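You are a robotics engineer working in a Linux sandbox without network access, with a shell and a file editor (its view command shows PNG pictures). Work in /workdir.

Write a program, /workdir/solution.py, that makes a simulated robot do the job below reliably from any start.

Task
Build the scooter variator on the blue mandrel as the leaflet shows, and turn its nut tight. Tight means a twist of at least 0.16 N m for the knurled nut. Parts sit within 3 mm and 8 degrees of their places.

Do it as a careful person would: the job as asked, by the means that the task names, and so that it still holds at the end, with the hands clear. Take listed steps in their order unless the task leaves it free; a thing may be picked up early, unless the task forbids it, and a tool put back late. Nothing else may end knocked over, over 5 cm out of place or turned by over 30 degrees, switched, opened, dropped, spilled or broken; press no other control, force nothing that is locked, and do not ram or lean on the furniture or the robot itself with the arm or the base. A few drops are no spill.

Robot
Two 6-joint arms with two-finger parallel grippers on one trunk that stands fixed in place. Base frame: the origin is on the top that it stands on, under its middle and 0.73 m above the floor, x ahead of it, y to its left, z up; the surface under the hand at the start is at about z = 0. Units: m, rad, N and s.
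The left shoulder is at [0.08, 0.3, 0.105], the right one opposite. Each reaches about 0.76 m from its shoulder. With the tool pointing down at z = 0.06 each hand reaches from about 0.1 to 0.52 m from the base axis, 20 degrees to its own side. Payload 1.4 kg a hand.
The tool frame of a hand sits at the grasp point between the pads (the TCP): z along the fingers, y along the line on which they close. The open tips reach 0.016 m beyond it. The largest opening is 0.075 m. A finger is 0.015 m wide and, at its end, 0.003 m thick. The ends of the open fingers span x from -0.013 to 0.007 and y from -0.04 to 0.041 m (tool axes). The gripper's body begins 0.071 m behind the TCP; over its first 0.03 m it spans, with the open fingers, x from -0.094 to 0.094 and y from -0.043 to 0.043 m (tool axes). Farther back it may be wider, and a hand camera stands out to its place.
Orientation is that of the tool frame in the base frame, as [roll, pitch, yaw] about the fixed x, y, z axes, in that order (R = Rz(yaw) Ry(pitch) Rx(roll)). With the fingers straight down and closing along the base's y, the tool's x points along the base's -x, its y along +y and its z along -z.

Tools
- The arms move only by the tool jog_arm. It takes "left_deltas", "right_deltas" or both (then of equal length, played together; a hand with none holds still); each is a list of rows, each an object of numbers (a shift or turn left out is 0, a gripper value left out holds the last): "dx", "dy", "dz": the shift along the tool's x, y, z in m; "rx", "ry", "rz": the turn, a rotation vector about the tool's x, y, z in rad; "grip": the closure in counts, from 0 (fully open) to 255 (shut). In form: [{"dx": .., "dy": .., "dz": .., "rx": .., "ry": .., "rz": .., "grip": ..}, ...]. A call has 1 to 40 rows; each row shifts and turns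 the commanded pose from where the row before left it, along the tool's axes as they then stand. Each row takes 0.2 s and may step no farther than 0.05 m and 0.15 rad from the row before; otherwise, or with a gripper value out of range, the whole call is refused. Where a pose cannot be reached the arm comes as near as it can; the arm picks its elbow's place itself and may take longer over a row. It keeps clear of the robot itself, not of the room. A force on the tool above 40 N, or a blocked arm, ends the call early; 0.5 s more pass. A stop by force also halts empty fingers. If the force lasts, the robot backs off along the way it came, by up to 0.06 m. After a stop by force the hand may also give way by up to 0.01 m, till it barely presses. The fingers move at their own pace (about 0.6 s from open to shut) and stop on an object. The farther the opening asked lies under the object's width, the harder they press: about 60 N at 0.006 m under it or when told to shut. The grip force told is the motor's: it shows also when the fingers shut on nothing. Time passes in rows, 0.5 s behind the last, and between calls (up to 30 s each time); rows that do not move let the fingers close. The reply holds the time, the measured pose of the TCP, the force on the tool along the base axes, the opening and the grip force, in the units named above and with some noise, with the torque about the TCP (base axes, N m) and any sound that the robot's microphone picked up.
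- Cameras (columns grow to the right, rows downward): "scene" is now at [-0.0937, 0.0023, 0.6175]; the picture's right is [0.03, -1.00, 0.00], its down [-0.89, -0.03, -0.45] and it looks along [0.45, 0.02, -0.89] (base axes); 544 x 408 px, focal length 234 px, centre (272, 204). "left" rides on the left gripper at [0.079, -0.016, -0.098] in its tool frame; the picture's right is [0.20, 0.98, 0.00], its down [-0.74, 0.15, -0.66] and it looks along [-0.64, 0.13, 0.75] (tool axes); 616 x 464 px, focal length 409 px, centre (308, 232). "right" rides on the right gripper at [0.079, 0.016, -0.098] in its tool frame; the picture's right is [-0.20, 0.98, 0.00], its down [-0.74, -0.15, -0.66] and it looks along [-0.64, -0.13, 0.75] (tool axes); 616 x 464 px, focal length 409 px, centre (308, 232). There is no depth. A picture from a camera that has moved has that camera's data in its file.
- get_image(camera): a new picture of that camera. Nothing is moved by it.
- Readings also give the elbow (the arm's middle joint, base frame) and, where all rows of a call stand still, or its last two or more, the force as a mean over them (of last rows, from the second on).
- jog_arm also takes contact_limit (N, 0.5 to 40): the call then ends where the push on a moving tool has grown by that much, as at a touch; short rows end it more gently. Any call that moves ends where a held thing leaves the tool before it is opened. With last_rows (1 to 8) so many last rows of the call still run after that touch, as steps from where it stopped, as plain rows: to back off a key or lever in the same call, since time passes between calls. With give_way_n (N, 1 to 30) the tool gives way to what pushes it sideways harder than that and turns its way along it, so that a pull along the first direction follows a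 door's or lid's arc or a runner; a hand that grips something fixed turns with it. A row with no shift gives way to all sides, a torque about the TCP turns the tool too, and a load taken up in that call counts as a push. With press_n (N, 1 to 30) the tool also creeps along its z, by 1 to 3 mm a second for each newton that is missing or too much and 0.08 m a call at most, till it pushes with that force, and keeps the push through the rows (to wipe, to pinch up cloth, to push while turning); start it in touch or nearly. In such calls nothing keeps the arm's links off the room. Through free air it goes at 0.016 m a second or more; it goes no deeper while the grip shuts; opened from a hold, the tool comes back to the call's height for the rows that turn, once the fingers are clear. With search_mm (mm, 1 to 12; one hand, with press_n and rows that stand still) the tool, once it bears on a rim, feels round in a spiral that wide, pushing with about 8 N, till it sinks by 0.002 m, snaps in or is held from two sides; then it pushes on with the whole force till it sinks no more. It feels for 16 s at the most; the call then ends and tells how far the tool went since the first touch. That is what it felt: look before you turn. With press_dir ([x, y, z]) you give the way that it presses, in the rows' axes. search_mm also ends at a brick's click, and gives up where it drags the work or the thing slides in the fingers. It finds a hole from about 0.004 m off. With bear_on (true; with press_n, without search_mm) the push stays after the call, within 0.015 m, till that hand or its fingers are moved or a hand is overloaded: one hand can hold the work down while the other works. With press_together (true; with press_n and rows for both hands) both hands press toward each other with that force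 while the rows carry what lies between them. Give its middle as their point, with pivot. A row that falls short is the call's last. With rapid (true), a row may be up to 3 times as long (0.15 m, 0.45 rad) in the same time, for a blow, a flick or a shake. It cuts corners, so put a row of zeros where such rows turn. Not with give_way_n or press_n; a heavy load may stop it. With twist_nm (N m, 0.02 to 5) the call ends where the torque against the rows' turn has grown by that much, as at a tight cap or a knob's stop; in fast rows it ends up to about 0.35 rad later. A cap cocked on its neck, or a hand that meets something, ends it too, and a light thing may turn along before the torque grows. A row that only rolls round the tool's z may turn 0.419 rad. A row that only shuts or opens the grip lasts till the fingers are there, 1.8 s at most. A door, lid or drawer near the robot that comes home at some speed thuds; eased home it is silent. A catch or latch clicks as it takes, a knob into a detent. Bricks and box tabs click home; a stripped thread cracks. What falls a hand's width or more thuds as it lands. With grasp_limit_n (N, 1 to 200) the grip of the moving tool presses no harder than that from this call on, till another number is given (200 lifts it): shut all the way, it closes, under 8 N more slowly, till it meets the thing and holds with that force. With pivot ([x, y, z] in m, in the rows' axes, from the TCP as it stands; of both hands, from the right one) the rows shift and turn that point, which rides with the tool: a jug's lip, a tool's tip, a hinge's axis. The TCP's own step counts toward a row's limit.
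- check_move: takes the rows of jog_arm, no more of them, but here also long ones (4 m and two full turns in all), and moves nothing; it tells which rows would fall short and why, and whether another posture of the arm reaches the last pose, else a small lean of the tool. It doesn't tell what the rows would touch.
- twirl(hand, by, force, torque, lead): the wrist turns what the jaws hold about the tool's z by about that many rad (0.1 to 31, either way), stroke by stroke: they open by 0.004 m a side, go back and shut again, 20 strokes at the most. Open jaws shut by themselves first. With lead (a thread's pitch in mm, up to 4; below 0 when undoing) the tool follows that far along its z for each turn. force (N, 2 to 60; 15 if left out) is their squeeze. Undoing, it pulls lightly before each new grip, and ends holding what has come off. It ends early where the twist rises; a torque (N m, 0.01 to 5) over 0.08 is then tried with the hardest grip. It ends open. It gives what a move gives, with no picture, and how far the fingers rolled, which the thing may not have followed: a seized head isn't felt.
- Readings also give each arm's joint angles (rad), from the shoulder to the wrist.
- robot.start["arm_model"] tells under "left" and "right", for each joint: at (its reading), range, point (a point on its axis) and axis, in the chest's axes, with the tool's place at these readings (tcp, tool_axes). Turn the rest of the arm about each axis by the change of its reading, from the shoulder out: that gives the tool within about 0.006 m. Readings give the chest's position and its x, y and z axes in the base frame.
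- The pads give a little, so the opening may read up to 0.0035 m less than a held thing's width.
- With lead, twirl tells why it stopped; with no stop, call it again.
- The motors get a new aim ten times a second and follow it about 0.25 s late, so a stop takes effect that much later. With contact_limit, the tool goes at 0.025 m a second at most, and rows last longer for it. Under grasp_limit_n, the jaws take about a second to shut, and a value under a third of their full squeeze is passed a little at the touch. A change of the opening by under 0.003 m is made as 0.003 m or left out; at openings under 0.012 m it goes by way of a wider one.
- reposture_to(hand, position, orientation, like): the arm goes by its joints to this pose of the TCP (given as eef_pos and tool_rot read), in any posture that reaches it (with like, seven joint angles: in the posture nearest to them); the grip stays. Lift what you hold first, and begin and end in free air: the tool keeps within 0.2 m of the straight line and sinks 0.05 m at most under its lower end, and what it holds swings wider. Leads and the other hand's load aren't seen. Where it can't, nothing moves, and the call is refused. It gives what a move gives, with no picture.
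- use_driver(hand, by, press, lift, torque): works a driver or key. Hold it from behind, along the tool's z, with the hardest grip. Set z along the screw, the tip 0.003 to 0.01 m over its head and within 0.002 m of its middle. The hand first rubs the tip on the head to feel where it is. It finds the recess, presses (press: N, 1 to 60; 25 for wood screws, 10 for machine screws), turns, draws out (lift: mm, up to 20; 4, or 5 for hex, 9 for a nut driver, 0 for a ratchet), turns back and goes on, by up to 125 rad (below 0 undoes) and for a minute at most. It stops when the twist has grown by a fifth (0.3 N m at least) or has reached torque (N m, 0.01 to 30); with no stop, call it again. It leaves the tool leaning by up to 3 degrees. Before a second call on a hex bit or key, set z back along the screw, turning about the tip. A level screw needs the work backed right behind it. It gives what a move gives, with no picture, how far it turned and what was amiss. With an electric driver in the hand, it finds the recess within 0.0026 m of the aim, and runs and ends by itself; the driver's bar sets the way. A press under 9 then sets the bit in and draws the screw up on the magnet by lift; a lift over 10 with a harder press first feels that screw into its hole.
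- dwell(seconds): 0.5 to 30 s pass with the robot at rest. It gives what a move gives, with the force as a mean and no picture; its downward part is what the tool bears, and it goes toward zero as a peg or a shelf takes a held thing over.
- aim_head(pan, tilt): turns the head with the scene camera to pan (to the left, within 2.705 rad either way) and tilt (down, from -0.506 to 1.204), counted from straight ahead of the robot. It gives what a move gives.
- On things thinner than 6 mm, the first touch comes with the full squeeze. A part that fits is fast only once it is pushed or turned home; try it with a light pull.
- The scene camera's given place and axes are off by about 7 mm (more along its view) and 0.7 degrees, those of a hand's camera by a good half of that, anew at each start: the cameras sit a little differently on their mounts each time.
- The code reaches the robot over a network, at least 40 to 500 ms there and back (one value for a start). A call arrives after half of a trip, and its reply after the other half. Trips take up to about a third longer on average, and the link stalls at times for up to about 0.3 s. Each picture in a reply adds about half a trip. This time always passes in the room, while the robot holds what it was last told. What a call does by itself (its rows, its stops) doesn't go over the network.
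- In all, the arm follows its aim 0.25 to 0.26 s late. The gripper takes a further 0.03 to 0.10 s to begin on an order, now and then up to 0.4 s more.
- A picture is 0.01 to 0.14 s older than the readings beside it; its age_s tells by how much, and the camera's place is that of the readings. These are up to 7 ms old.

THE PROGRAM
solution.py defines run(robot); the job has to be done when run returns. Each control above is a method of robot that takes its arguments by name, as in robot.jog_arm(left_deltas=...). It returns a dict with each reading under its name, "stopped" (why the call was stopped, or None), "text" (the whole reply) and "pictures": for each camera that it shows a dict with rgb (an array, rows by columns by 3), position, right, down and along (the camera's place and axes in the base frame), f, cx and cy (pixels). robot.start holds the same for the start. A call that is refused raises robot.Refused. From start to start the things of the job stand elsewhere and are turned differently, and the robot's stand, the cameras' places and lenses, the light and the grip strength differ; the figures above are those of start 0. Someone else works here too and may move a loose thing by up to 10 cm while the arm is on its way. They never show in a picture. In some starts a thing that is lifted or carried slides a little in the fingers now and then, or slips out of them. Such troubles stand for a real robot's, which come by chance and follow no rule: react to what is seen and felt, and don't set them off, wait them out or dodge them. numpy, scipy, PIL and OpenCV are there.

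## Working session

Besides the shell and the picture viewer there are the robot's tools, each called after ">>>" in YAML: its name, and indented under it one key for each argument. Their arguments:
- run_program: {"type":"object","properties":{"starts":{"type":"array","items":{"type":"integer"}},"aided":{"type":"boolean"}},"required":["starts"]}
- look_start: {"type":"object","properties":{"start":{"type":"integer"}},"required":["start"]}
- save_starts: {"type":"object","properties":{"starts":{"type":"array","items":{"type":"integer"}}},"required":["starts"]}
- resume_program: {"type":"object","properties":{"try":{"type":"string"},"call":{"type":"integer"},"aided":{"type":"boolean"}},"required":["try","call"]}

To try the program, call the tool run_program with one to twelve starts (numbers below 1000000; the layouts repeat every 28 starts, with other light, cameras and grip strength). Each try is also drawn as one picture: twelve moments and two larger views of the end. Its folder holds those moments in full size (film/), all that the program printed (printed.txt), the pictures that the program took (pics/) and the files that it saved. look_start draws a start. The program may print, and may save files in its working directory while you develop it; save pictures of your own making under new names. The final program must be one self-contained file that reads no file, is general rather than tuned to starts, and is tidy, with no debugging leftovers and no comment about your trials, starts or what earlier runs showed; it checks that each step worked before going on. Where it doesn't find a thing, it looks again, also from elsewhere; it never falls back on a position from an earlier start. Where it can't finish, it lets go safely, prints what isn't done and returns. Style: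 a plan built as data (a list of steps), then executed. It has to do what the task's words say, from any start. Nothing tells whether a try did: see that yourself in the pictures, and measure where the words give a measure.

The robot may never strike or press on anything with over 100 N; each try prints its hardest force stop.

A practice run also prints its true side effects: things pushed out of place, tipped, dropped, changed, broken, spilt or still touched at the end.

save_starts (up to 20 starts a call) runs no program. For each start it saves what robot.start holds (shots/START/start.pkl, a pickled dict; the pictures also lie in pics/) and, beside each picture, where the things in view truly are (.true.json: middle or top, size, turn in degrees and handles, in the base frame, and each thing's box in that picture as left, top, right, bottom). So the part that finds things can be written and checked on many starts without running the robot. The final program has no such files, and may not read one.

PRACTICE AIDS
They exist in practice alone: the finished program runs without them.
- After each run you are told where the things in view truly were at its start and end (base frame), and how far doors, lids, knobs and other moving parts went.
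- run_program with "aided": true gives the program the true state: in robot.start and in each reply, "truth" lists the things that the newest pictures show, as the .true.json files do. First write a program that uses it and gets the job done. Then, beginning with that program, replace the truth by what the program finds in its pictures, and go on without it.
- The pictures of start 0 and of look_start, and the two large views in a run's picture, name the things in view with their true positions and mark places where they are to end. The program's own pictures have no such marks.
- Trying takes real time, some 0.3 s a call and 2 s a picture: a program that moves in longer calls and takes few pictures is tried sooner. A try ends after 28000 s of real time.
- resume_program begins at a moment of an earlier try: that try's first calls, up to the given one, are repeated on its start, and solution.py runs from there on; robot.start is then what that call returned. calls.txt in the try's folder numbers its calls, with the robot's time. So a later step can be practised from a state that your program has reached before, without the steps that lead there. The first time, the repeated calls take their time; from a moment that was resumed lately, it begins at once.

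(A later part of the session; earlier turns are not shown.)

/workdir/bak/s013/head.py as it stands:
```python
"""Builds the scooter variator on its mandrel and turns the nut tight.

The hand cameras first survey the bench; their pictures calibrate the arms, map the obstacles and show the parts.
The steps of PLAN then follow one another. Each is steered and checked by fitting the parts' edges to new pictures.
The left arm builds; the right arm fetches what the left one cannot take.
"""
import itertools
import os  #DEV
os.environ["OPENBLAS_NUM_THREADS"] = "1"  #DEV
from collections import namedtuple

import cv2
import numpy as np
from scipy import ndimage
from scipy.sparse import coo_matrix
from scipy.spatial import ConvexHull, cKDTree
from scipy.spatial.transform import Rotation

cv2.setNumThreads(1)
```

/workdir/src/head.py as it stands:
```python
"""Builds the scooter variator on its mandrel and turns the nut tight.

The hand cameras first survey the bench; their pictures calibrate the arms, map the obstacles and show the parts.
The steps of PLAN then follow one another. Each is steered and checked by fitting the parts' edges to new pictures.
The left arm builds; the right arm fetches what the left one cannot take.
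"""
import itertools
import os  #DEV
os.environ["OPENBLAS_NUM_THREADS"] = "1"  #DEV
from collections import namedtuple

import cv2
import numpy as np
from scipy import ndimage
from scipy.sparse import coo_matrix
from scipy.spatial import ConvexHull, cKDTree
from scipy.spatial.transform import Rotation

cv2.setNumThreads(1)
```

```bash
        if arm.held and not arm.is_holding():
            arm.held.pose, arm.held.lost = arm.pose() @ arm.in_hand, True
            arm.held = None
        if arm.way_out and not arm.held:
            arm.grip(min(arm.gap, arm.width) + LET_GO)
        while arm.way_out:
            arm.go_straight(arm.way_out.pop(0), 8 * MM)

    def recover(self):
        """Frees the hands and looks again at the place of the trouble, till all parts are known once more."""
        places = [arm.pose().p for arm in self.arms if arm.pose().p[2] < 0.2]
        for arm in self.arms:
            self.withdraw(arm)
            if arm.held and arm.held.kind is not FIXED_PULLEY:
                self.lay_aside(arm)
        if not self.mandrel or self.left.held:
            return
        self.right.park(self.bench.obstacles())
        self.left.grip(0)
        gone = [part for part in self.bench.parts if part.lost]
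        places = [part.middle for part in gone] or places
        if any(norm((place - self.surveyed.p)[:2]) < 0.08 for place in places):
            views = self.stack_views()
            places = [part.middle for part in gone if not (views and self.find_on_stack(part, views))]
        self.bench.parts = [part for part in self.bench.parts if not part.lost]
        for place in places:
            self.look_round(place)
        self.look_for_missing()

    def clear_hands(self):
        """Puts down whatever is held and takes the hands away."""
        for arm in self.arms:
            for action in (self.withdraw, lambda one: one.held and self.lay_aside(one),
                           lambda one: one.park(self.bench.obstacles(one.held))):
                try:
                    action(arm)
                except Trouble as trouble:
                    print(f'While clearing the hands: {trouble}.')
E
cat > src/m_build.py <<'E'
# ---------------------------------------------------------------- building

THREAD_LEAD = 1.75 * MM / (2 * np.pi)
POST_GRIPS = grips(3.5, (40, 0, 44), (0, 1, 0), -UP, (20, 0, 40, -20, -40), (3,))
POST_ABOVE_SEAT = 14.5 * MM
TIGHT_TWIST = 0.25


class Builder(Handler):
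    """Puts the parts on the mandrel and turns the nut."""

    def goal(self, kind):
        seats = self.seats(kind)
        lift = SHAFT_TOP + 8 * MM - SEATS[kind] if kind in SEATS else 33 * MM
        if kind is NUT:
            return Goal(Pose.stack([seats[0] @ spin(bearing(seats[0].p - self.left.base) + 35 * DEG - seats[0].yaw)]), lift)
        return Goal(alike(kind, seats), lift)

    def fetch(self, kind):
        """Brings a part of this kind over the stack; gives the tool's pose at its seat."""
        arm, goals = self.left, [self.goal(kind)]
        if not arm.held:
            if kind is FIXED_PULLEY:
                self.see_fins(self.bench.all(kind)[0])
            part, plan = self.prepare(kind, goals[0])
            goals.insert(0, Goal(Pose.stack([plan.place.part]), goals[0].lift))
            note('plan', kind.name, kind.grips.index(plan.grip), round(plan.cost, 2), plan.place.spare, arm.joints(plan.pick.tool), arm.joints(plan.place.tool))  #DEV
            if kind.large:
                arm.grip(plan.grip.width + OPENING)
                self.travel(arm, plan.place.tool.raised(goals[0].lift + 4 * MM))
                arm.settle(plan.place.tool.raised(goals[0].lift), tries=1, anew=True)
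                self.see_stack(arm.look())
            self.pick(arm, part, plan)
        tool = self.place_for_held(arm, *goals).tool
        self.travel(arm, tool.raised(goals[0].lift + 4 * MM))
        arm.way_out = [tool.raised(goals[0].lift)]
        return tool

    def aim(self, arm, tool, lift, within):
        """Brings the held part over its seat, by pictures that show both; tells how to put it there."""
        part, kind = arm.held, arm.held.kind
        for attempt in range(6):
            arm.settle(self.above(tool, lift), within, arm.in_hand(kind.shape.middle), anew=attempt == 0)
            view, wanted = arm.look(), tool @ arm.in_hand
            self.see_hold(arm, view)
            if not kind.large:
                self.see_stack(view, part)
            seat = nearest_alike(kind, self.seats(kind), wanted)
            tool, error = seat @ arm.in_hand.inv(), self.above(seat, lift)(kind.shape.middle) - part.middle
            error, askew = error @ rot_z(-arm.side * arm.q[0]), norm((seat - part.pose)[3:])
            note('aim', error * 1e3, round(askew / DEG, 1))  #DEV
            if (abs(error[:2]) < within).all() and askew < 2 * DEG:
                break
        return self.place_for_held(arm, Goal(Pose.stack([seat]), self.goal(kind).lift))

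    def sink(self, arm, tool, height):
        """Lowers the tool to a height over this pose; tells by how much it is held up."""
        arm.go_straight(self.above(tool, height), 4 * MM)
        note('sink', round(height * 1e3), (arm.pose() - self.above(tool, height)) * 1e3, _R.last['left_contact_force'])  #DEV
        return (arm.pose().p - self.above(tool, height).p)[2]

    def lower(self, arm, tool, heights):
        """Lowers the held ring down the shaft through these heights, feeling round wherever it is held up."""
        for height in heights:
            radii = [4 * MM, 3 * MM, 2 * MM, 1 * MM]
            while (short := self.sink(arm, tool, height)) > 3.3 * MM:
                if not radii:
                    raise Trouble(f'the {arm.held.kind.name} does not go down the shaft')
                press = self.above(tool, max(height - 2 * MM, height + short - 7 * MM))
                arm.follow([arm.joints(press.shifted([*xy, 0])) for xy in [*ring(radii.pop(), 10), (0, 0)]])
            tool = tool.shifted((arm.pose().p - self.above(tool, height).p) * [0.5, 0.5, 0])

    def thread(self, arm, tool):
        """Takes the held ring down the shaft to its seat."""
        kind = arm.held.kind
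        top = SHAFT_TOP - SEATS[kind] - (9 * MM if kind is FIXED_PULLEY else 0)
        place = self.aim(arm, tool, top + 5 * MM, (0.9 * MM, 0.8 * MM))
        self.lower(arm, place.tool, [*np.arange(top - 7 * MM, place.spare + 3 * MM, -10 * MM), place.spare])
        return place

    def nest(self, arm, tool):
        """Lowers the held roller into its pocket."""
        for _ in range(5):
            place = self.aim(arm, tool, 18 * MM, (0.8 * MM, 0.6 * MM))
            if self.sink(arm, place.tool, place.spare) < 3 * MM:
                return place
            tool = place.tool
            arm.go_straight(self.above(tool, 22 * MM), 6 * MM)
        raise Trouble('the roller does not go into its pocket')

    def straddle(self, arm, tool):
        """Lowers the held slide over its post, and then into the notch; the pulley turns with it till it is there."""
        for _ in range(10):
            place = self.aim(arm, tool, POST_ABOVE_SEAT + 3 * MM, (0.5 * MM, 0.4 * MM))
            tool = place.tool
            if self.sink(arm, tool, POST_ABOVE_SEAT - 5 * MM) < 3 * MM:
                for shift in np.array([0, 1, -1, 2, -2, 3, -3]) * MM:
                    aside = tool.shifted(shift * place.part.R[:, 1])
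                    if shift:
                        arm.go_straight(self.above(aside, POST_ABOVE_SEAT - 4 * MM), 2 * MM)
                    if self.sink(arm, aside, place.spare) < 3 * MM:
                        return place
            if CFG.get('peek'): self.see_hold(arm, arm.look())  #DEV
            arm.go_straight(self.above(tool, POST_ABOVE_SEAT + 7 * MM), 6 * MM)
        raise Trouble('the slide does not go onto its post')

    def put_on(self, kind, count=1):
        """Takes parts of this kind to their seats till so many are on the stack."""
        arm = self.left
        while len(self.bench.all(kind, True)) < count:
            if kind not in SEATS:
                self.bring_seat_in_reach(kind)
            tool = self.fetch(kind)
            part, place = arm.held, {ROLLER: self.nest, SLIDE: self.straddle}.get(kind, self.thread)(arm, tool)
            part.pose, way_out = place.part, arm.way_out
            self.let_go(arm, 20 * MM)
            if kind is not FIXED_PULLEY:
                arm.way_out = way_out
            self.see_seated(part, arm.look())
            arm.go_straight(arm.pose().raised(max(self.goal(kind).lift - 20 * MM if kind in SEATS else 0, 15 * MM)), 14 * MM)
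            arm.way_out = []

    # ------------------------------------------------ turning things on the shaft

    def turned(self, pose, turn, lead=0.0):
        """The pose, taken round the shaft (clockwise from above if turn > 0) and down the thread."""
        base = self.mandrel.pose
        return base @ Pose(-turn * lead * UP, rot_z(-turn)) @ base.inv() @ pose

    def stroke(self, tool, turn, lead=0.0, step=0.1):
        """The joint readings, as far as the arm has them, that take the tool round the shaft."""
        angles = np.linspace(0, turn, int(abs(turn) / step) + 2)[1:]
        path = self.left.joints(Pose.stack([self.turned(tool, angle, lead) for angle in angles]))
        return list(path[:np.argmax(np.r_[self.left.leeway(path), -1] < 0.02)])

    def turning_hold(self, part, choices, turn):
        """The best hold on a part of the stack from which the hand can turn it so far; its tool is None if there is none."""
        def judge(tool):
            return crowding(min(self.left.clearance(self.left.joints(self.turned(tool, share * turn).raised(lift)),
                                                    choices[0].width + OPENING, obstacles if share == 0 else others)
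                                for share in (0, 0.5, 1) for lift in (0, 20 * MM))), 0.0

        obstacles, others = self.bench.obstacles(), self.bench.obstacles(*self.stack()[:0], *self.turning_parts())
        poses = alike(part.kind, [part.pose])
        tools = Pose.stack([poses[k] @ grip.tool for grip in choices for k in range(len(poses.p))])
        costs = np.max([strain(self.left, self.turned(tools, share * turn), (0, 25 * MM * UP))
                        for share in np.linspace(0, 1, 5)], 0)
        return best_hold(costs + np.repeat([grip.cost for grip in choices], len(poses.p)), tools, judge, 3.0)

    def turning_parts(self):
        return [part for part in self.stack() if part.kind in (SLIDING_PULLEY, ROLLER, RAMP_PLATE, SLIDE)]

    def turn(self, part, choices, turn, along):
        """Turns a part of the stack, and some others along with it; tells whether the arm has a way to."""
        arm, hold = self.left, self.turning_hold(part, choices, turn)
        if not hold.tool:
            return False
        on_part, arm.width = part.pose.inv() @ hold.tool, choices[0].width
        arm.grip(arm.width + OPENING)
        self.travel(arm, self.above(hold.tool, 25 * MM))
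        arm.settle(self.above(hold.tool, 20 * MM), anew=True)
        self.see_stack(arm.look())
        tool = part.pose @ on_part
        arm.way_out = [self.above(tool, 25 * MM)]
        arm.go_straight(tool, 6 * MM)
        arm.settle(tool, tries=2, learn=0.2)
        arm.grip(0, grasp_limit_n=15)
        arm.way_out = [self.above(self.turned(tool, turn), 25 * MM)]
        arm.follow(self.stroke(arm.pose(), turn))
        arm.grip(arm.width + LET_GO, grasp_limit_n=200)
        for other in along:
            other.pose = self.turned(other.pose, turn)
        arm.go_straight(arm.way_out.pop())
        self.see_stack(arm.look())
        return True

    def bring_seat_in_reach(self, kind):
        """Turns the sliding pulley, by a post or by the ramp plate, till the arm reaches a free seat well."""
        def ease(turn):
            goal = self.goal(kind)
            return min(strain(self.left, self.turned(goal.poses, turn) @ grip.tool, (0, goal.lift * UP)).min() + grip.cost
                       for grip in kind.grips[:2 if kind is ROLLER else 20])

        handle, = self.bench.all(RAMP_PLATE, True) or self.bench.all(SLIDING_PULLEY)
        if ease(0) > 1.0 and (kind is ROLLER or self.bench.all(SLIDE, True)):
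            for turn in sorted((60 * DEG, -60 * DEG), key=ease):
                note('turn', turn, ease(0), ease(turn))  #DEV
                if ease(turn) < ease(0) and self.turn(handle, POST_GRIPS if kind is ROLLER else RAMP_PLATE.grips, turn,
                                                      self.turning_parts()):
                    break

    def true_up_ramp(self):
        """Turns the ramp plate till the posts stand in the middle of its notches."""
        (ramp,), (pulley,) = self.bench.all(RAMP_PLATE), self.bench.all(SLIDING_PULLEY)
        for _ in range(4):
            askew = wrap(ramp.pose.yaw - pulley.pose.yaw, RAMP_PLATE.period)
            note('ramp askew', askew / DEG)  #DEV
            if abs(askew) < 1.3 * DEG or not self.turn(ramp, RAMP_PLATE.grips, askew, [ramp]):
                break

    def start_nut(self):
        """Sets the nut on the thread and turns it in by a stroke."""
        arm = self.left
        if self.bench.all(NUT, True):
            return
        place = self.aim(arm, self.fetch(NUT), SHAFT_TOP + 5 * MM - SEATS[NUT], (0.8 * MM, 0.7 * MM))
        self.lower(arm, place.tool, [10 * MM])
        arm.follow(self.stroke(self.above(place.tool, 6 * MM), 100 * DEG, THREAD_LEAD))
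        arm.go_straight(arm.pose().raised(0.5 * MM))
        arm.held.pose = arm.pose() @ arm.in_hand
        self.let_go(arm, 20 * MM)
        self.see_nut(arm.look())

    def turn_nut(self, tool, turn, squeeze):
        """One stroke on the nut, and the way back; tells by how much the twist grew, and whether that stopped it."""
        arm, path = self.left, self.stroke(tool, turn, THREAD_LEAD, 0.08)
        arm.way_out = [self.above(tool, 25 * MM)]
        arm.settle(tool, (1.5 * MM, 1.5 * MM), tries=2, learn=0.2)
        arm.grip(0, grasp_limit_n=squeeze)
        if not arm.is_holding():
            raise Trouble('the nut was missed')
        reply = arm.follow(path, twist_nm=TIGHT_TWIST)
        done = int(np.argmin([abs(q - arm.q).max() for q in path]))
        note('stroke', done, len(path), round(arm.gap * 1e3, 1), (arm.pose() - arm.pose(path[done])) * 1e3, reply['left_ft_torque'], reply['left_grasp_force'], reply['stopped'])  #DEV
        arm.grip(arm.width + 16 * MM, grasp_limit_n=200)
        arm.follow(path[:done:2][::-1] + [arm.joints(tool)])
        return bool(reply['stopped'])

    def tighten(self):
        """Turns the nut down, stroke by stroke, till it is in its seat and has twice stopped the hand by its twist."""
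        self.start_nut()
        arm, (nut,) = self.left, self.bench.all(NUT)
        for turn in np.array([140, 110, 80, 50]) * DEG:
            hold = self.turning_hold(nut, NUT.grips, turn)
            if hold.tool:
                break
        else:
            raise Trouble('the nut is out of reach')
        on_axis, arm.width, stops = Pose(nut.pose.p).inv() @ hold.tool, NUT.grips[0].width, 0
        arm.grip(arm.width + 16 * MM)
        self.travel(arm, self.above(hold.tool, 20 * MM))
        arm.go_straight(self.above(hold.tool, 3 * MM))
        for _ in range(int(60 / turn)):
            height = self.see_nut(arm.look())
            stopped = self.turn_nut(Pose(nut.pose.p) @ on_axis, turn, CFG.get('squeeze', 30))
            stops = stops + 1 if stopped and height < 1.2 * MM else 0
            if stops == 2:
                return
        raise Trouble('the nut does not get tight')
E
cat > src/z_plan.py <<'E'
# ---------------------------------------------------------------- the plan

Step = namedtuple('Step', 'name action arguments')
ATTEMPTS = 6

PLAN = [
    Step('find the parts', Builder.survey, ()),
    Step('put on the fixed pulley', Builder.put_on, (FIXED_PULLEY,)),
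    Step('put on the shim', Builder.put_on, (SHIM,)),
    Step('put on the boss', Builder.put_on, (BOSS,)),
    Step('put on the sliding pulley', Builder.put_on, (SLIDING_PULLEY,)),
    *(Step(f'put in roller {number} of 6', Builder.put_on, (ROLLER, number)) for number in range(1, 7)),
    Step('put on the ramp plate', Builder.put_on, (RAMP_PLATE,)),
    Step('true up the ramp plate', Builder.true_up_ramp, ()),
    *(Step(f'put on slide {number} of 3', Builder.put_on, (SLIDE, number)) for number in range(1, 4)),
    Step('put on the spacer', Builder.put_on, (SPACER,)),
    Step('start the nut', Builder.start_nut, ()),
    Step('turn the nut tight', Builder.tighten, ()),
]


def carry_out(builder, step):
    """Tries a step, and again after each trouble; tells whether it got done."""
    for attempt in range(ATTEMPTS):
        try:
            if attempt:
                builder.recover()
            step.action(builder, *step.arguments)
            return True
        except (Trouble, builder.robot.Refused) as trouble:
            print(f'{step.name}: {trouble}.')
            note('TROUBLE', trouble)  #DEV
    return False


def run(robot):
    builder, undone = Builder(robot), []
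    for number, step in enumerate(PLAN):
        builder = checkpoint(builder, number)  #DEV
        if builder is None: return  #DEV
        if number < builder.first: continue  #DEV
        if not carry_out(builder, step):
            undone = PLAN[number:]
            break
    builder.clear_hands()
    print('Not done: ' + '; '.join(step.name for step in undone) if undone else 'The variator is built and its nut is tight.')
E
cat > e2.py <<'E'
from ed import *
f='c_kinds'
sub(f,"self.fitted = self.staged = False","self.fitted = self.staged = self.aloft = self.lost = False")
sub(f,"class Part:\n",'''class Part:
    """A thing on the bench. It may be fitted to the stack, staged for the left arm, caught aloft on the stack, or lost."""

''')
f='d_arm'
sub(f,"        self.held = self.in_hand = self.width = None\n","        self.held = self.in_hand = self.width = None\n        self.way_out, self.mishaps = [], []\n")
sub(f,"    def park(self, obstacles):\n        self.travel(self.posture(self.side * 50 * DEG, 0.27, 0.3, 40 * DEG), obstacles)",
"    def park(self, obstacles):\n        q = self.posture(self.side * 50 * DEG, 0.27, 0.3, 40 * DEG)\n        if abs(q - self.q).max() > 0.1:\n            self.travel(q, obstacles)")
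f='j_plan'
sub(f,"Hold = namedtuple('Hold', 'cost tool spare')","Hold = namedtuple('Hold', 'cost tool spare part', defaults=(None,))")
sub(f,"    low = tools.p","    for mishap in arm.mishaps:\n        cost = cost + 0.3 * (norm(tools.p - mishap.p) < 8 * MM) * ((tools.R * mishap.R).sum((-1, -2)) > 2.93)\n    low = tools.p")
sub(f,"    return best_hold(strain(arm, tools, (0, goal.lift * UP)), tools, judge, limit)","    best = best_hold(strain(arm, tools, (0, goal.lift * UP)), tools, judge, limit)\n    return best._replace(part=best.tool and best.tool @ grip.tool.inv())")
sub(f,"def nearby(","def is_roomy(arm, tool, width, obstacles):\n    q = arm.joints(tool)\n    return arm.leeway(q) > 0 and arm.clearance(q, width + OPENING, obstacles) > 0\n\n\ndef nearby(")
f='i_survey'
between(f,"def steep_view(","def mandrel_side",'''def steep_view(arm, target, roll, obstacles, height=0.35):
    """The steepest safe view of a place on the bench, with the camera rolled to about this side."""
    options = sorted(itertools.product((0.35, 0.42, 0.3), range(-135, 181, 45), range(0, 46, 9), range(-150, 151, 20)),
                     key=lambda option: 200 * abs(option[0] - height) + option[2] + 0.1 * abs(option[3] - roll))
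    return safe_view(arm, target, [(high / np.cos(tilt * DEG), heading, tilt, turn)
                                   for high, heading, tilt, turn in options], obstacles)


def close_view(arm, target, tilts, side, obstacles):
    """A close and safe view of a place, at one of these tilts from plumb and from about this side."""
    headings = sorted(range(-100, 101, 20), key=lambda heading: abs(heading - side))
    options = [(distance, heading, tilt, heading + roll) for some in (headings[:4], headings[4:])
               for tilt, distance, heading, roll in itertools.product(tilts, (0.2, 0.25, 0.3), some, (0, 30, -30, 60, -60))]
    return safe_view(arm, target, options, obstacles)


def bench_targets(arm, middle):
    """Places all over the arm's share of the bench."""
    targets = [np.array([x, y, 0]) for x in (0.08, 0.24, 0.39, 0.53) for y in middle + np.linspace(-0.33, 0.3, 5)]
    return [p for p in targets if 0.12 < norm(p - arm.base) < 0.6 and p[1] * arm.side > -0.16]


def bench_stops(arm, middle, obstacles, shift=(0, 0)):
    """Steep views of the arm's share of the bench; a shift also changes their rolls."""
    return [steep_view(arm, p + [*shift, 0], 100 * (-1) ** k * np.cos(bearing(np.array(shift))), obstacles)
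            for k, p in enumerate(bench_targets(arm, middle))]


def survey_stops(arm, middle, obstacles):
    """Steep views of the bench, and slanted ones that bring every joint into play."""
    stops = bench_stops(arm, middle, obstacles)
    if stops:
        heading = bearing(np.mean(bench_targets(arm, middle), 0) - arm.base)
        for radius, lean, swing, tip, roll in ((0.2, 15, 0, 0, 0), (0.3, 30, -20, -25, 10), (0.3, 30, 20, 25, -10),
                                               (0.33, 55, -15, 10, 75), (0.33, 55, 15, -10, -75), (0.2, 20, 0, 30, 50)):
            q = arm.posture(heading, radius, 0.23, lean * DEG) + np.array([swing, 0, 0, 0, tip, roll]) * DEG
            if arm.leeway(q) > 0.03 and arm.clearance(q, 0.0, obstacles) > 20 * MM:
                stops.append(q)
    return stops


''')
f='h_bench'
between(f,"    def refit(self","    def add_rests",'''    def review(self, views):
        """Fits anew the loose parts that the views show plainly, and strikes off those that are no longer there."""
        for part in [part for part in self.parts if part.kind in KIT and not part.fitted and not part.aloft]:
            shape, screens = part.kind.shape, self.screens(part)
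            plain = [view for view in views if norm(view.camera.p - part.middle) < 0.5 and view.shows(part.pose(shape.points)).mean() > 0.8
                     and not screens_before(shape, part.pose, view, screens)]
            if len(plain) > 1:
                attitudes = part.kind.usual + part.kind.rare * (not part.is_usual())
                found = self.examine(part.kind, part.middle[:2], views, attitudes, 5 * MM, part)
                note('review', part.kind.name, round(found.score, 2), (found.pose(shape.middle) - part.middle) * 1e3)  #DEV
                if found.score > PLAIN:
                    part.pose = found.pose
                elif found.score < 0.3:
                    self.parts.remove(part)

''')
sub(f,"        return [(part.kind.shape, part.pose) for part in self.parts if part not in without]","        return [(part.kind.shape, part.pose) for part in self.parts if part not in without and not part.lost]")
between(f,'        """Adds the missing parts that the views show',"    def matched_parts",'''        """Adds the missing parts that the views show, the large ones first."""
        for large in (True, False) if views else ():
            fits = [(found, kind) for kind, count in self.missing().items() if kind.large == large
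                    for found in self.find(kind, views, grid, count, kind.usual + kind.rare * rare)]
            for found, kind in sorted(fits, key=lambda pair: -pair[0].score):
                note('stock', kind.name, found.pose.p * 1e3, round(found.score, 2), kind in self.missing() and self.is_vacant(kind, found.pose)) if found.score > .25 else 0  #DEV
                if found.score > PLAIN and kind in self.missing() and self.is_vacant(kind, found.pose):
                    self.parts.append(Part(kind, found.pose))

''')
open('src/c_kinds.py','a').write('''
    def is_usual(self):
        return any(self.pose.R[2] @ (R[2] @ like) > 0.9 for R in self.kind.usual for like in self.kind.likenesses.R)
''')
sub('m_build',"self.bench.obstacles(*self.stack()[:0], *self.turning_parts())","self.bench.obstacles(*self.turning_parts())")
f='dev.py'
sub(f,"'Bench', 'Job')","'Bench', 'Builder', 'Grid')")
sub(f,"    arms, job.bench = undump(path)","    arms, job.bench, job.middle = undump(path); job.grid = Grid((-0.05, job.middle - 0.45), (0.72, 0.85), 2 * MM)")
sub(f,"job.begin()","job.begin_stack()")
E
python e2.py; mkdir -p bak/cache; mv cache/* bak/cache/; python mk.py - '{"views":1,"peek":1}'; python -m pyflakes solution.py 2>/dev/null | head; python -c "
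import ast;ast.parse(open('solution.py').read())"; wc -l solution.py
```

```text
2313 solution.py
```

```bash
cd /workdir && ls && wc -l src/* dev.py && cat build.py mk.py dev.py
```

```text
a.txt
b.txt
ba.py
back0.npy
back13.npy
bak
base0.py
base1.py
build.py
cache
cache_old
cal0.py
calib_dev.py
cfg.json
col.py
dev.py
e1.py
e2.py
ed.py
explore6.py
fingers.pkl
fit1.py
g1.py
g2.py
g3.py
g4.py
g5.py
g6.py
geo.py
jl.py
k_job_old.py
kin.py
mk.py
mont.py
off.py
pics
pics.py
prof.py
runs
shots
solution.py
src
start0
t1.py
t10.py
t11.py
t12.py
t13.py
t14.py
t15.py
t16.py
t17.py
t18.py
t19.py
t2.py
t20.py
t21.py
t22.py
t23.py
t24.py
t25.py
t26.py
t3.py
t30.py
t31.py
t4.py
t5.py
t6.py
t7.py
t8.py
t9.py
v
x0.pkl
x1.py
x2.py
z_survey.py
   139 src/a_geom.py
   132 src/b_shape.py
   135 src/c_kinds.py
   293 src/d_arm.py
   136 src/e_view.py
   112 src/f_calib.py
   102 src/g_fit.py
   190 src/h_bench.py
    19 src/head.py
    73 src/i_survey.py
   108 src/j_plan.py
   259 src/k_job.py
   208 src/l_handle.py
   249 src/m_build.py
    46 src/z_plan.py
    85 dev.py
  2286 total
import glob,sys
def source(dev=True):
    s='\n\n'.join(open(f).read() for f in ['/workdir/src/head.py']+sorted(glob.glob('/workdir/src/?_*.py')))
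    s=s.replace('cv2.setNumThreads(1)\n\n\n','cv2.setNumThreads(1)\n\n')
    if dev: return s+open('/workdir/dev.py').read()
    return ''.join(l for l in s.splitlines(True) if not l.rstrip().endswith('#DEV'))
if __name__=='__main__': open('/workdir/solution.py','w').write(source('final' not in sys.argv))
"python mk.py EXTRA.py '{cfg}': dev build with an extra script appended"
import build,sys
s=build.source()
if sys.argv[1]!='-': s+=open(sys.argv[1]).read()
open('solution.py','w').write(s);open('cfg.json','w').write(sys.argv[2])


# ================= development harness (not in the final file)
import pickle, sys, time, io, os
np.set_printoptions(precision=1, suppress=True, linewidth=220)
_LOG = []
def note(*a):
    with open('notes.txt', 'a') as f: print(f'[{_R.n if _R else 0} {_R.clock if _R else 0:.0f}]', *a, file=f)
_R = None
def joints(tag, arm, *a):
    if _R:
        with open('joints.pkl', 'ab') as f: pickle.dump((tag, _R.n, arm.name, arm.q, arm.command, bool(arm.held) and arm.held.kind.name, *a), f)
class _P(pickle.Pickler):
    def persistent_id(self, o):
        if isinstance(o, _Robot): return 'robot'
        if type(o).__name__ == 'Kind': return 'kind:' + o.name
        if isinstance(o, type) and globals().get(o.__name__) is o: return 'class:' + o.__name__
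    def reducer_override(self, o):
        if globals().get(type(o).__name__) is type(o) and type(o).__name__ in ('Pose', 'Arm', 'View', 'Part', 'Bench', 'Builder', 'Grid'):
            return object.__new__, (type(o),), o.__dict__
        return NotImplemented
class _U(pickle.Unpickler):
    def persistent_load(self, k):
        if k == 'robot': return _R
        if k.startswith('kind:'): return [x for x in globals().values() if type(x).__name__ == 'Kind' and x.name == k[5:]][0]
        return globals()[k[6:]]
def dump(name, o):
    with open(name + '.pkl', 'wb') as f: _P(f).dump(o)
def undump(path):
    with open(path, 'rb') as f: return _U(f).load()
class _Robot:
    def __init__(s, r): s.r, s.start, s.Refused, s.n, s.clock, s.truth = r, r.start, r.Refused, 0, 0, None
    def __getattr__(s, k):
        def call(**kw):
            s.n += 1
            o = getattr(s.r, k)(**kw); s.clock = o.get('clock', s.clock); s.last = o
            if o.get('truth'): s.truth = o['truth']
            tail = o['text'].split('head pan')[-1].split('\n', 1)[1:] if 'head pan' in o['text'] else [o['text'][:80]]
            with open('texts.txt', 'a') as f: print(s.n, s.clock, k, ''.join(tail)[:400].replace('\n', ' | '), [x for x in o['text'].split('\n') if 'sound' in x or 'heard' in x] or '', file=f)
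            return o
        return call
import json, glob
CFG = json.load(open('/workdir/cfg.json')) if os.path.exists('/workdir/cfg.json') else {}
def start_number(): return int(os.getcwd().split('start')[-1].split('_')[0])
def cached(job):
    path = f'/workdir/cache/{start_number()}.pkl'
    if not CFG.get('cache') or not os.path.exists(path): return False
    arms, job.bench, job.middle = undump(path); job.grid = Grid((-0.05, job.middle - 0.45), (0.72, 0.85), 2 * MM)
    for a, b in zip(job.arms, arms): a.offsets, a.shift, a.mount, a.bench_tint = b.offsets, b.shift, b.mount, b.bench_tint
    for p in job.bench.parts: p.staged = False
    job.begin_stack()
    return True
def checkpoint(job, number):
    if number == 0:
        job.first = 0
        if CFG.get('resume'):
            job = undump('/workdir/runs/' + CFG['resume']); _R.n = job.calls
            for a in job.arms: a.read(_R.start) if 'left_eef_pos' in _R.start else 0
    elif number > job.first:
        job.first, job.calls = number, _R.n; dump(f'job{number}_call{_R.n}', job)
    if number >= job.first: note('=====', number, PLAN[number].name)
    return None if number > CFG.get('last', 99) else job
def overlay(view, shape, pose, screens=(), zoom=300, pad=14):
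    uv = view.project(pose(shape.hull.corners)); lo = np.clip(uv.min(0) - pad, 0, view.size - 30).astype(int); hi = np.clip(uv.max(0) + pad, lo + 30, view.size).astype(int)
    im = view.rgb[lo[1]:hi[1], lo[0]:hi[0], ::-1]; im = (255 * (im / max(120, np.percentile(im, 99.5))).clip(0, 1) ** .7).astype(np.uint8); z = zoom / max(im.shape[:2]); im = cv2.resize(im, None, fx=z, fy=z, interpolation=cv2.INTER_CUBIC)
    for u in (view.project(pose(visible_edges(shape, pose, view, screens)[0])) - lo + .5) * z - .5: cv2.circle(im, tuple(np.round(u * 4).astype(int)), 3, (255, 0, 255), -1, cv2.LINE_AA, 2)
    return im[::-1, ::-1].copy()
def show(tag, view, thing, found, screens=(), before=None):
    shape = thing.kind.shape if hasattr(thing, 'kind') else thing; before = before or thing.pose; name = thing.kind.name if hasattr(thing, 'kind') else ''
    d = np.r_[(found.pose(shape.middle) - before(shape.middle)) * 1e3, (found.pose - before)[3:] / DEG]
    if tag == 'hold': d = np.r_[d[:3] @ view.tool.R, d[3:] @ view.tool.R]
    note(tag, name, round(found.score, 2), found.count, d)
    if not _R: return
    os.makedirs('ov', exist_ok=True); im = overlay(view, shape, found.pose, screens, 380); cv2.putText(im, f'{_R.n} {tag} {found.score:.2f}', (3, 14), 0, .5, (0, 255, 255)); cv2.imwrite(f'ov/{_R.n:04d}_{tag}.jpg', im)
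    if CFG.get('views'): dump(f'ov/{_R.n:04d}_{tag}', (view, thing if name else None, found.pose, before))
    for t in (_R.truth or []) if name and tag != 'stack' else []:
        if name in t['name'] and 'rest' not in t['name'] and norm(found.pose(shape.middle) - t['centre']) < .03: note('   truth', (found.pose(shape.middle) - t['centre']) * 1e3, 'tilt', t['tilt'], round(angle_between(found.pose.R[:, 2], UP) / DEG, 1), 'yaw', t['yaw'], round(found.pose.yaw / DEG, 1))
_run = run
def run(robot):
    global _R
    _R = _Robot(robot); t = time.time()
    try: _run(_R)
    except Exception:
        import traceback; note(traceback.format_exc()); raise
```

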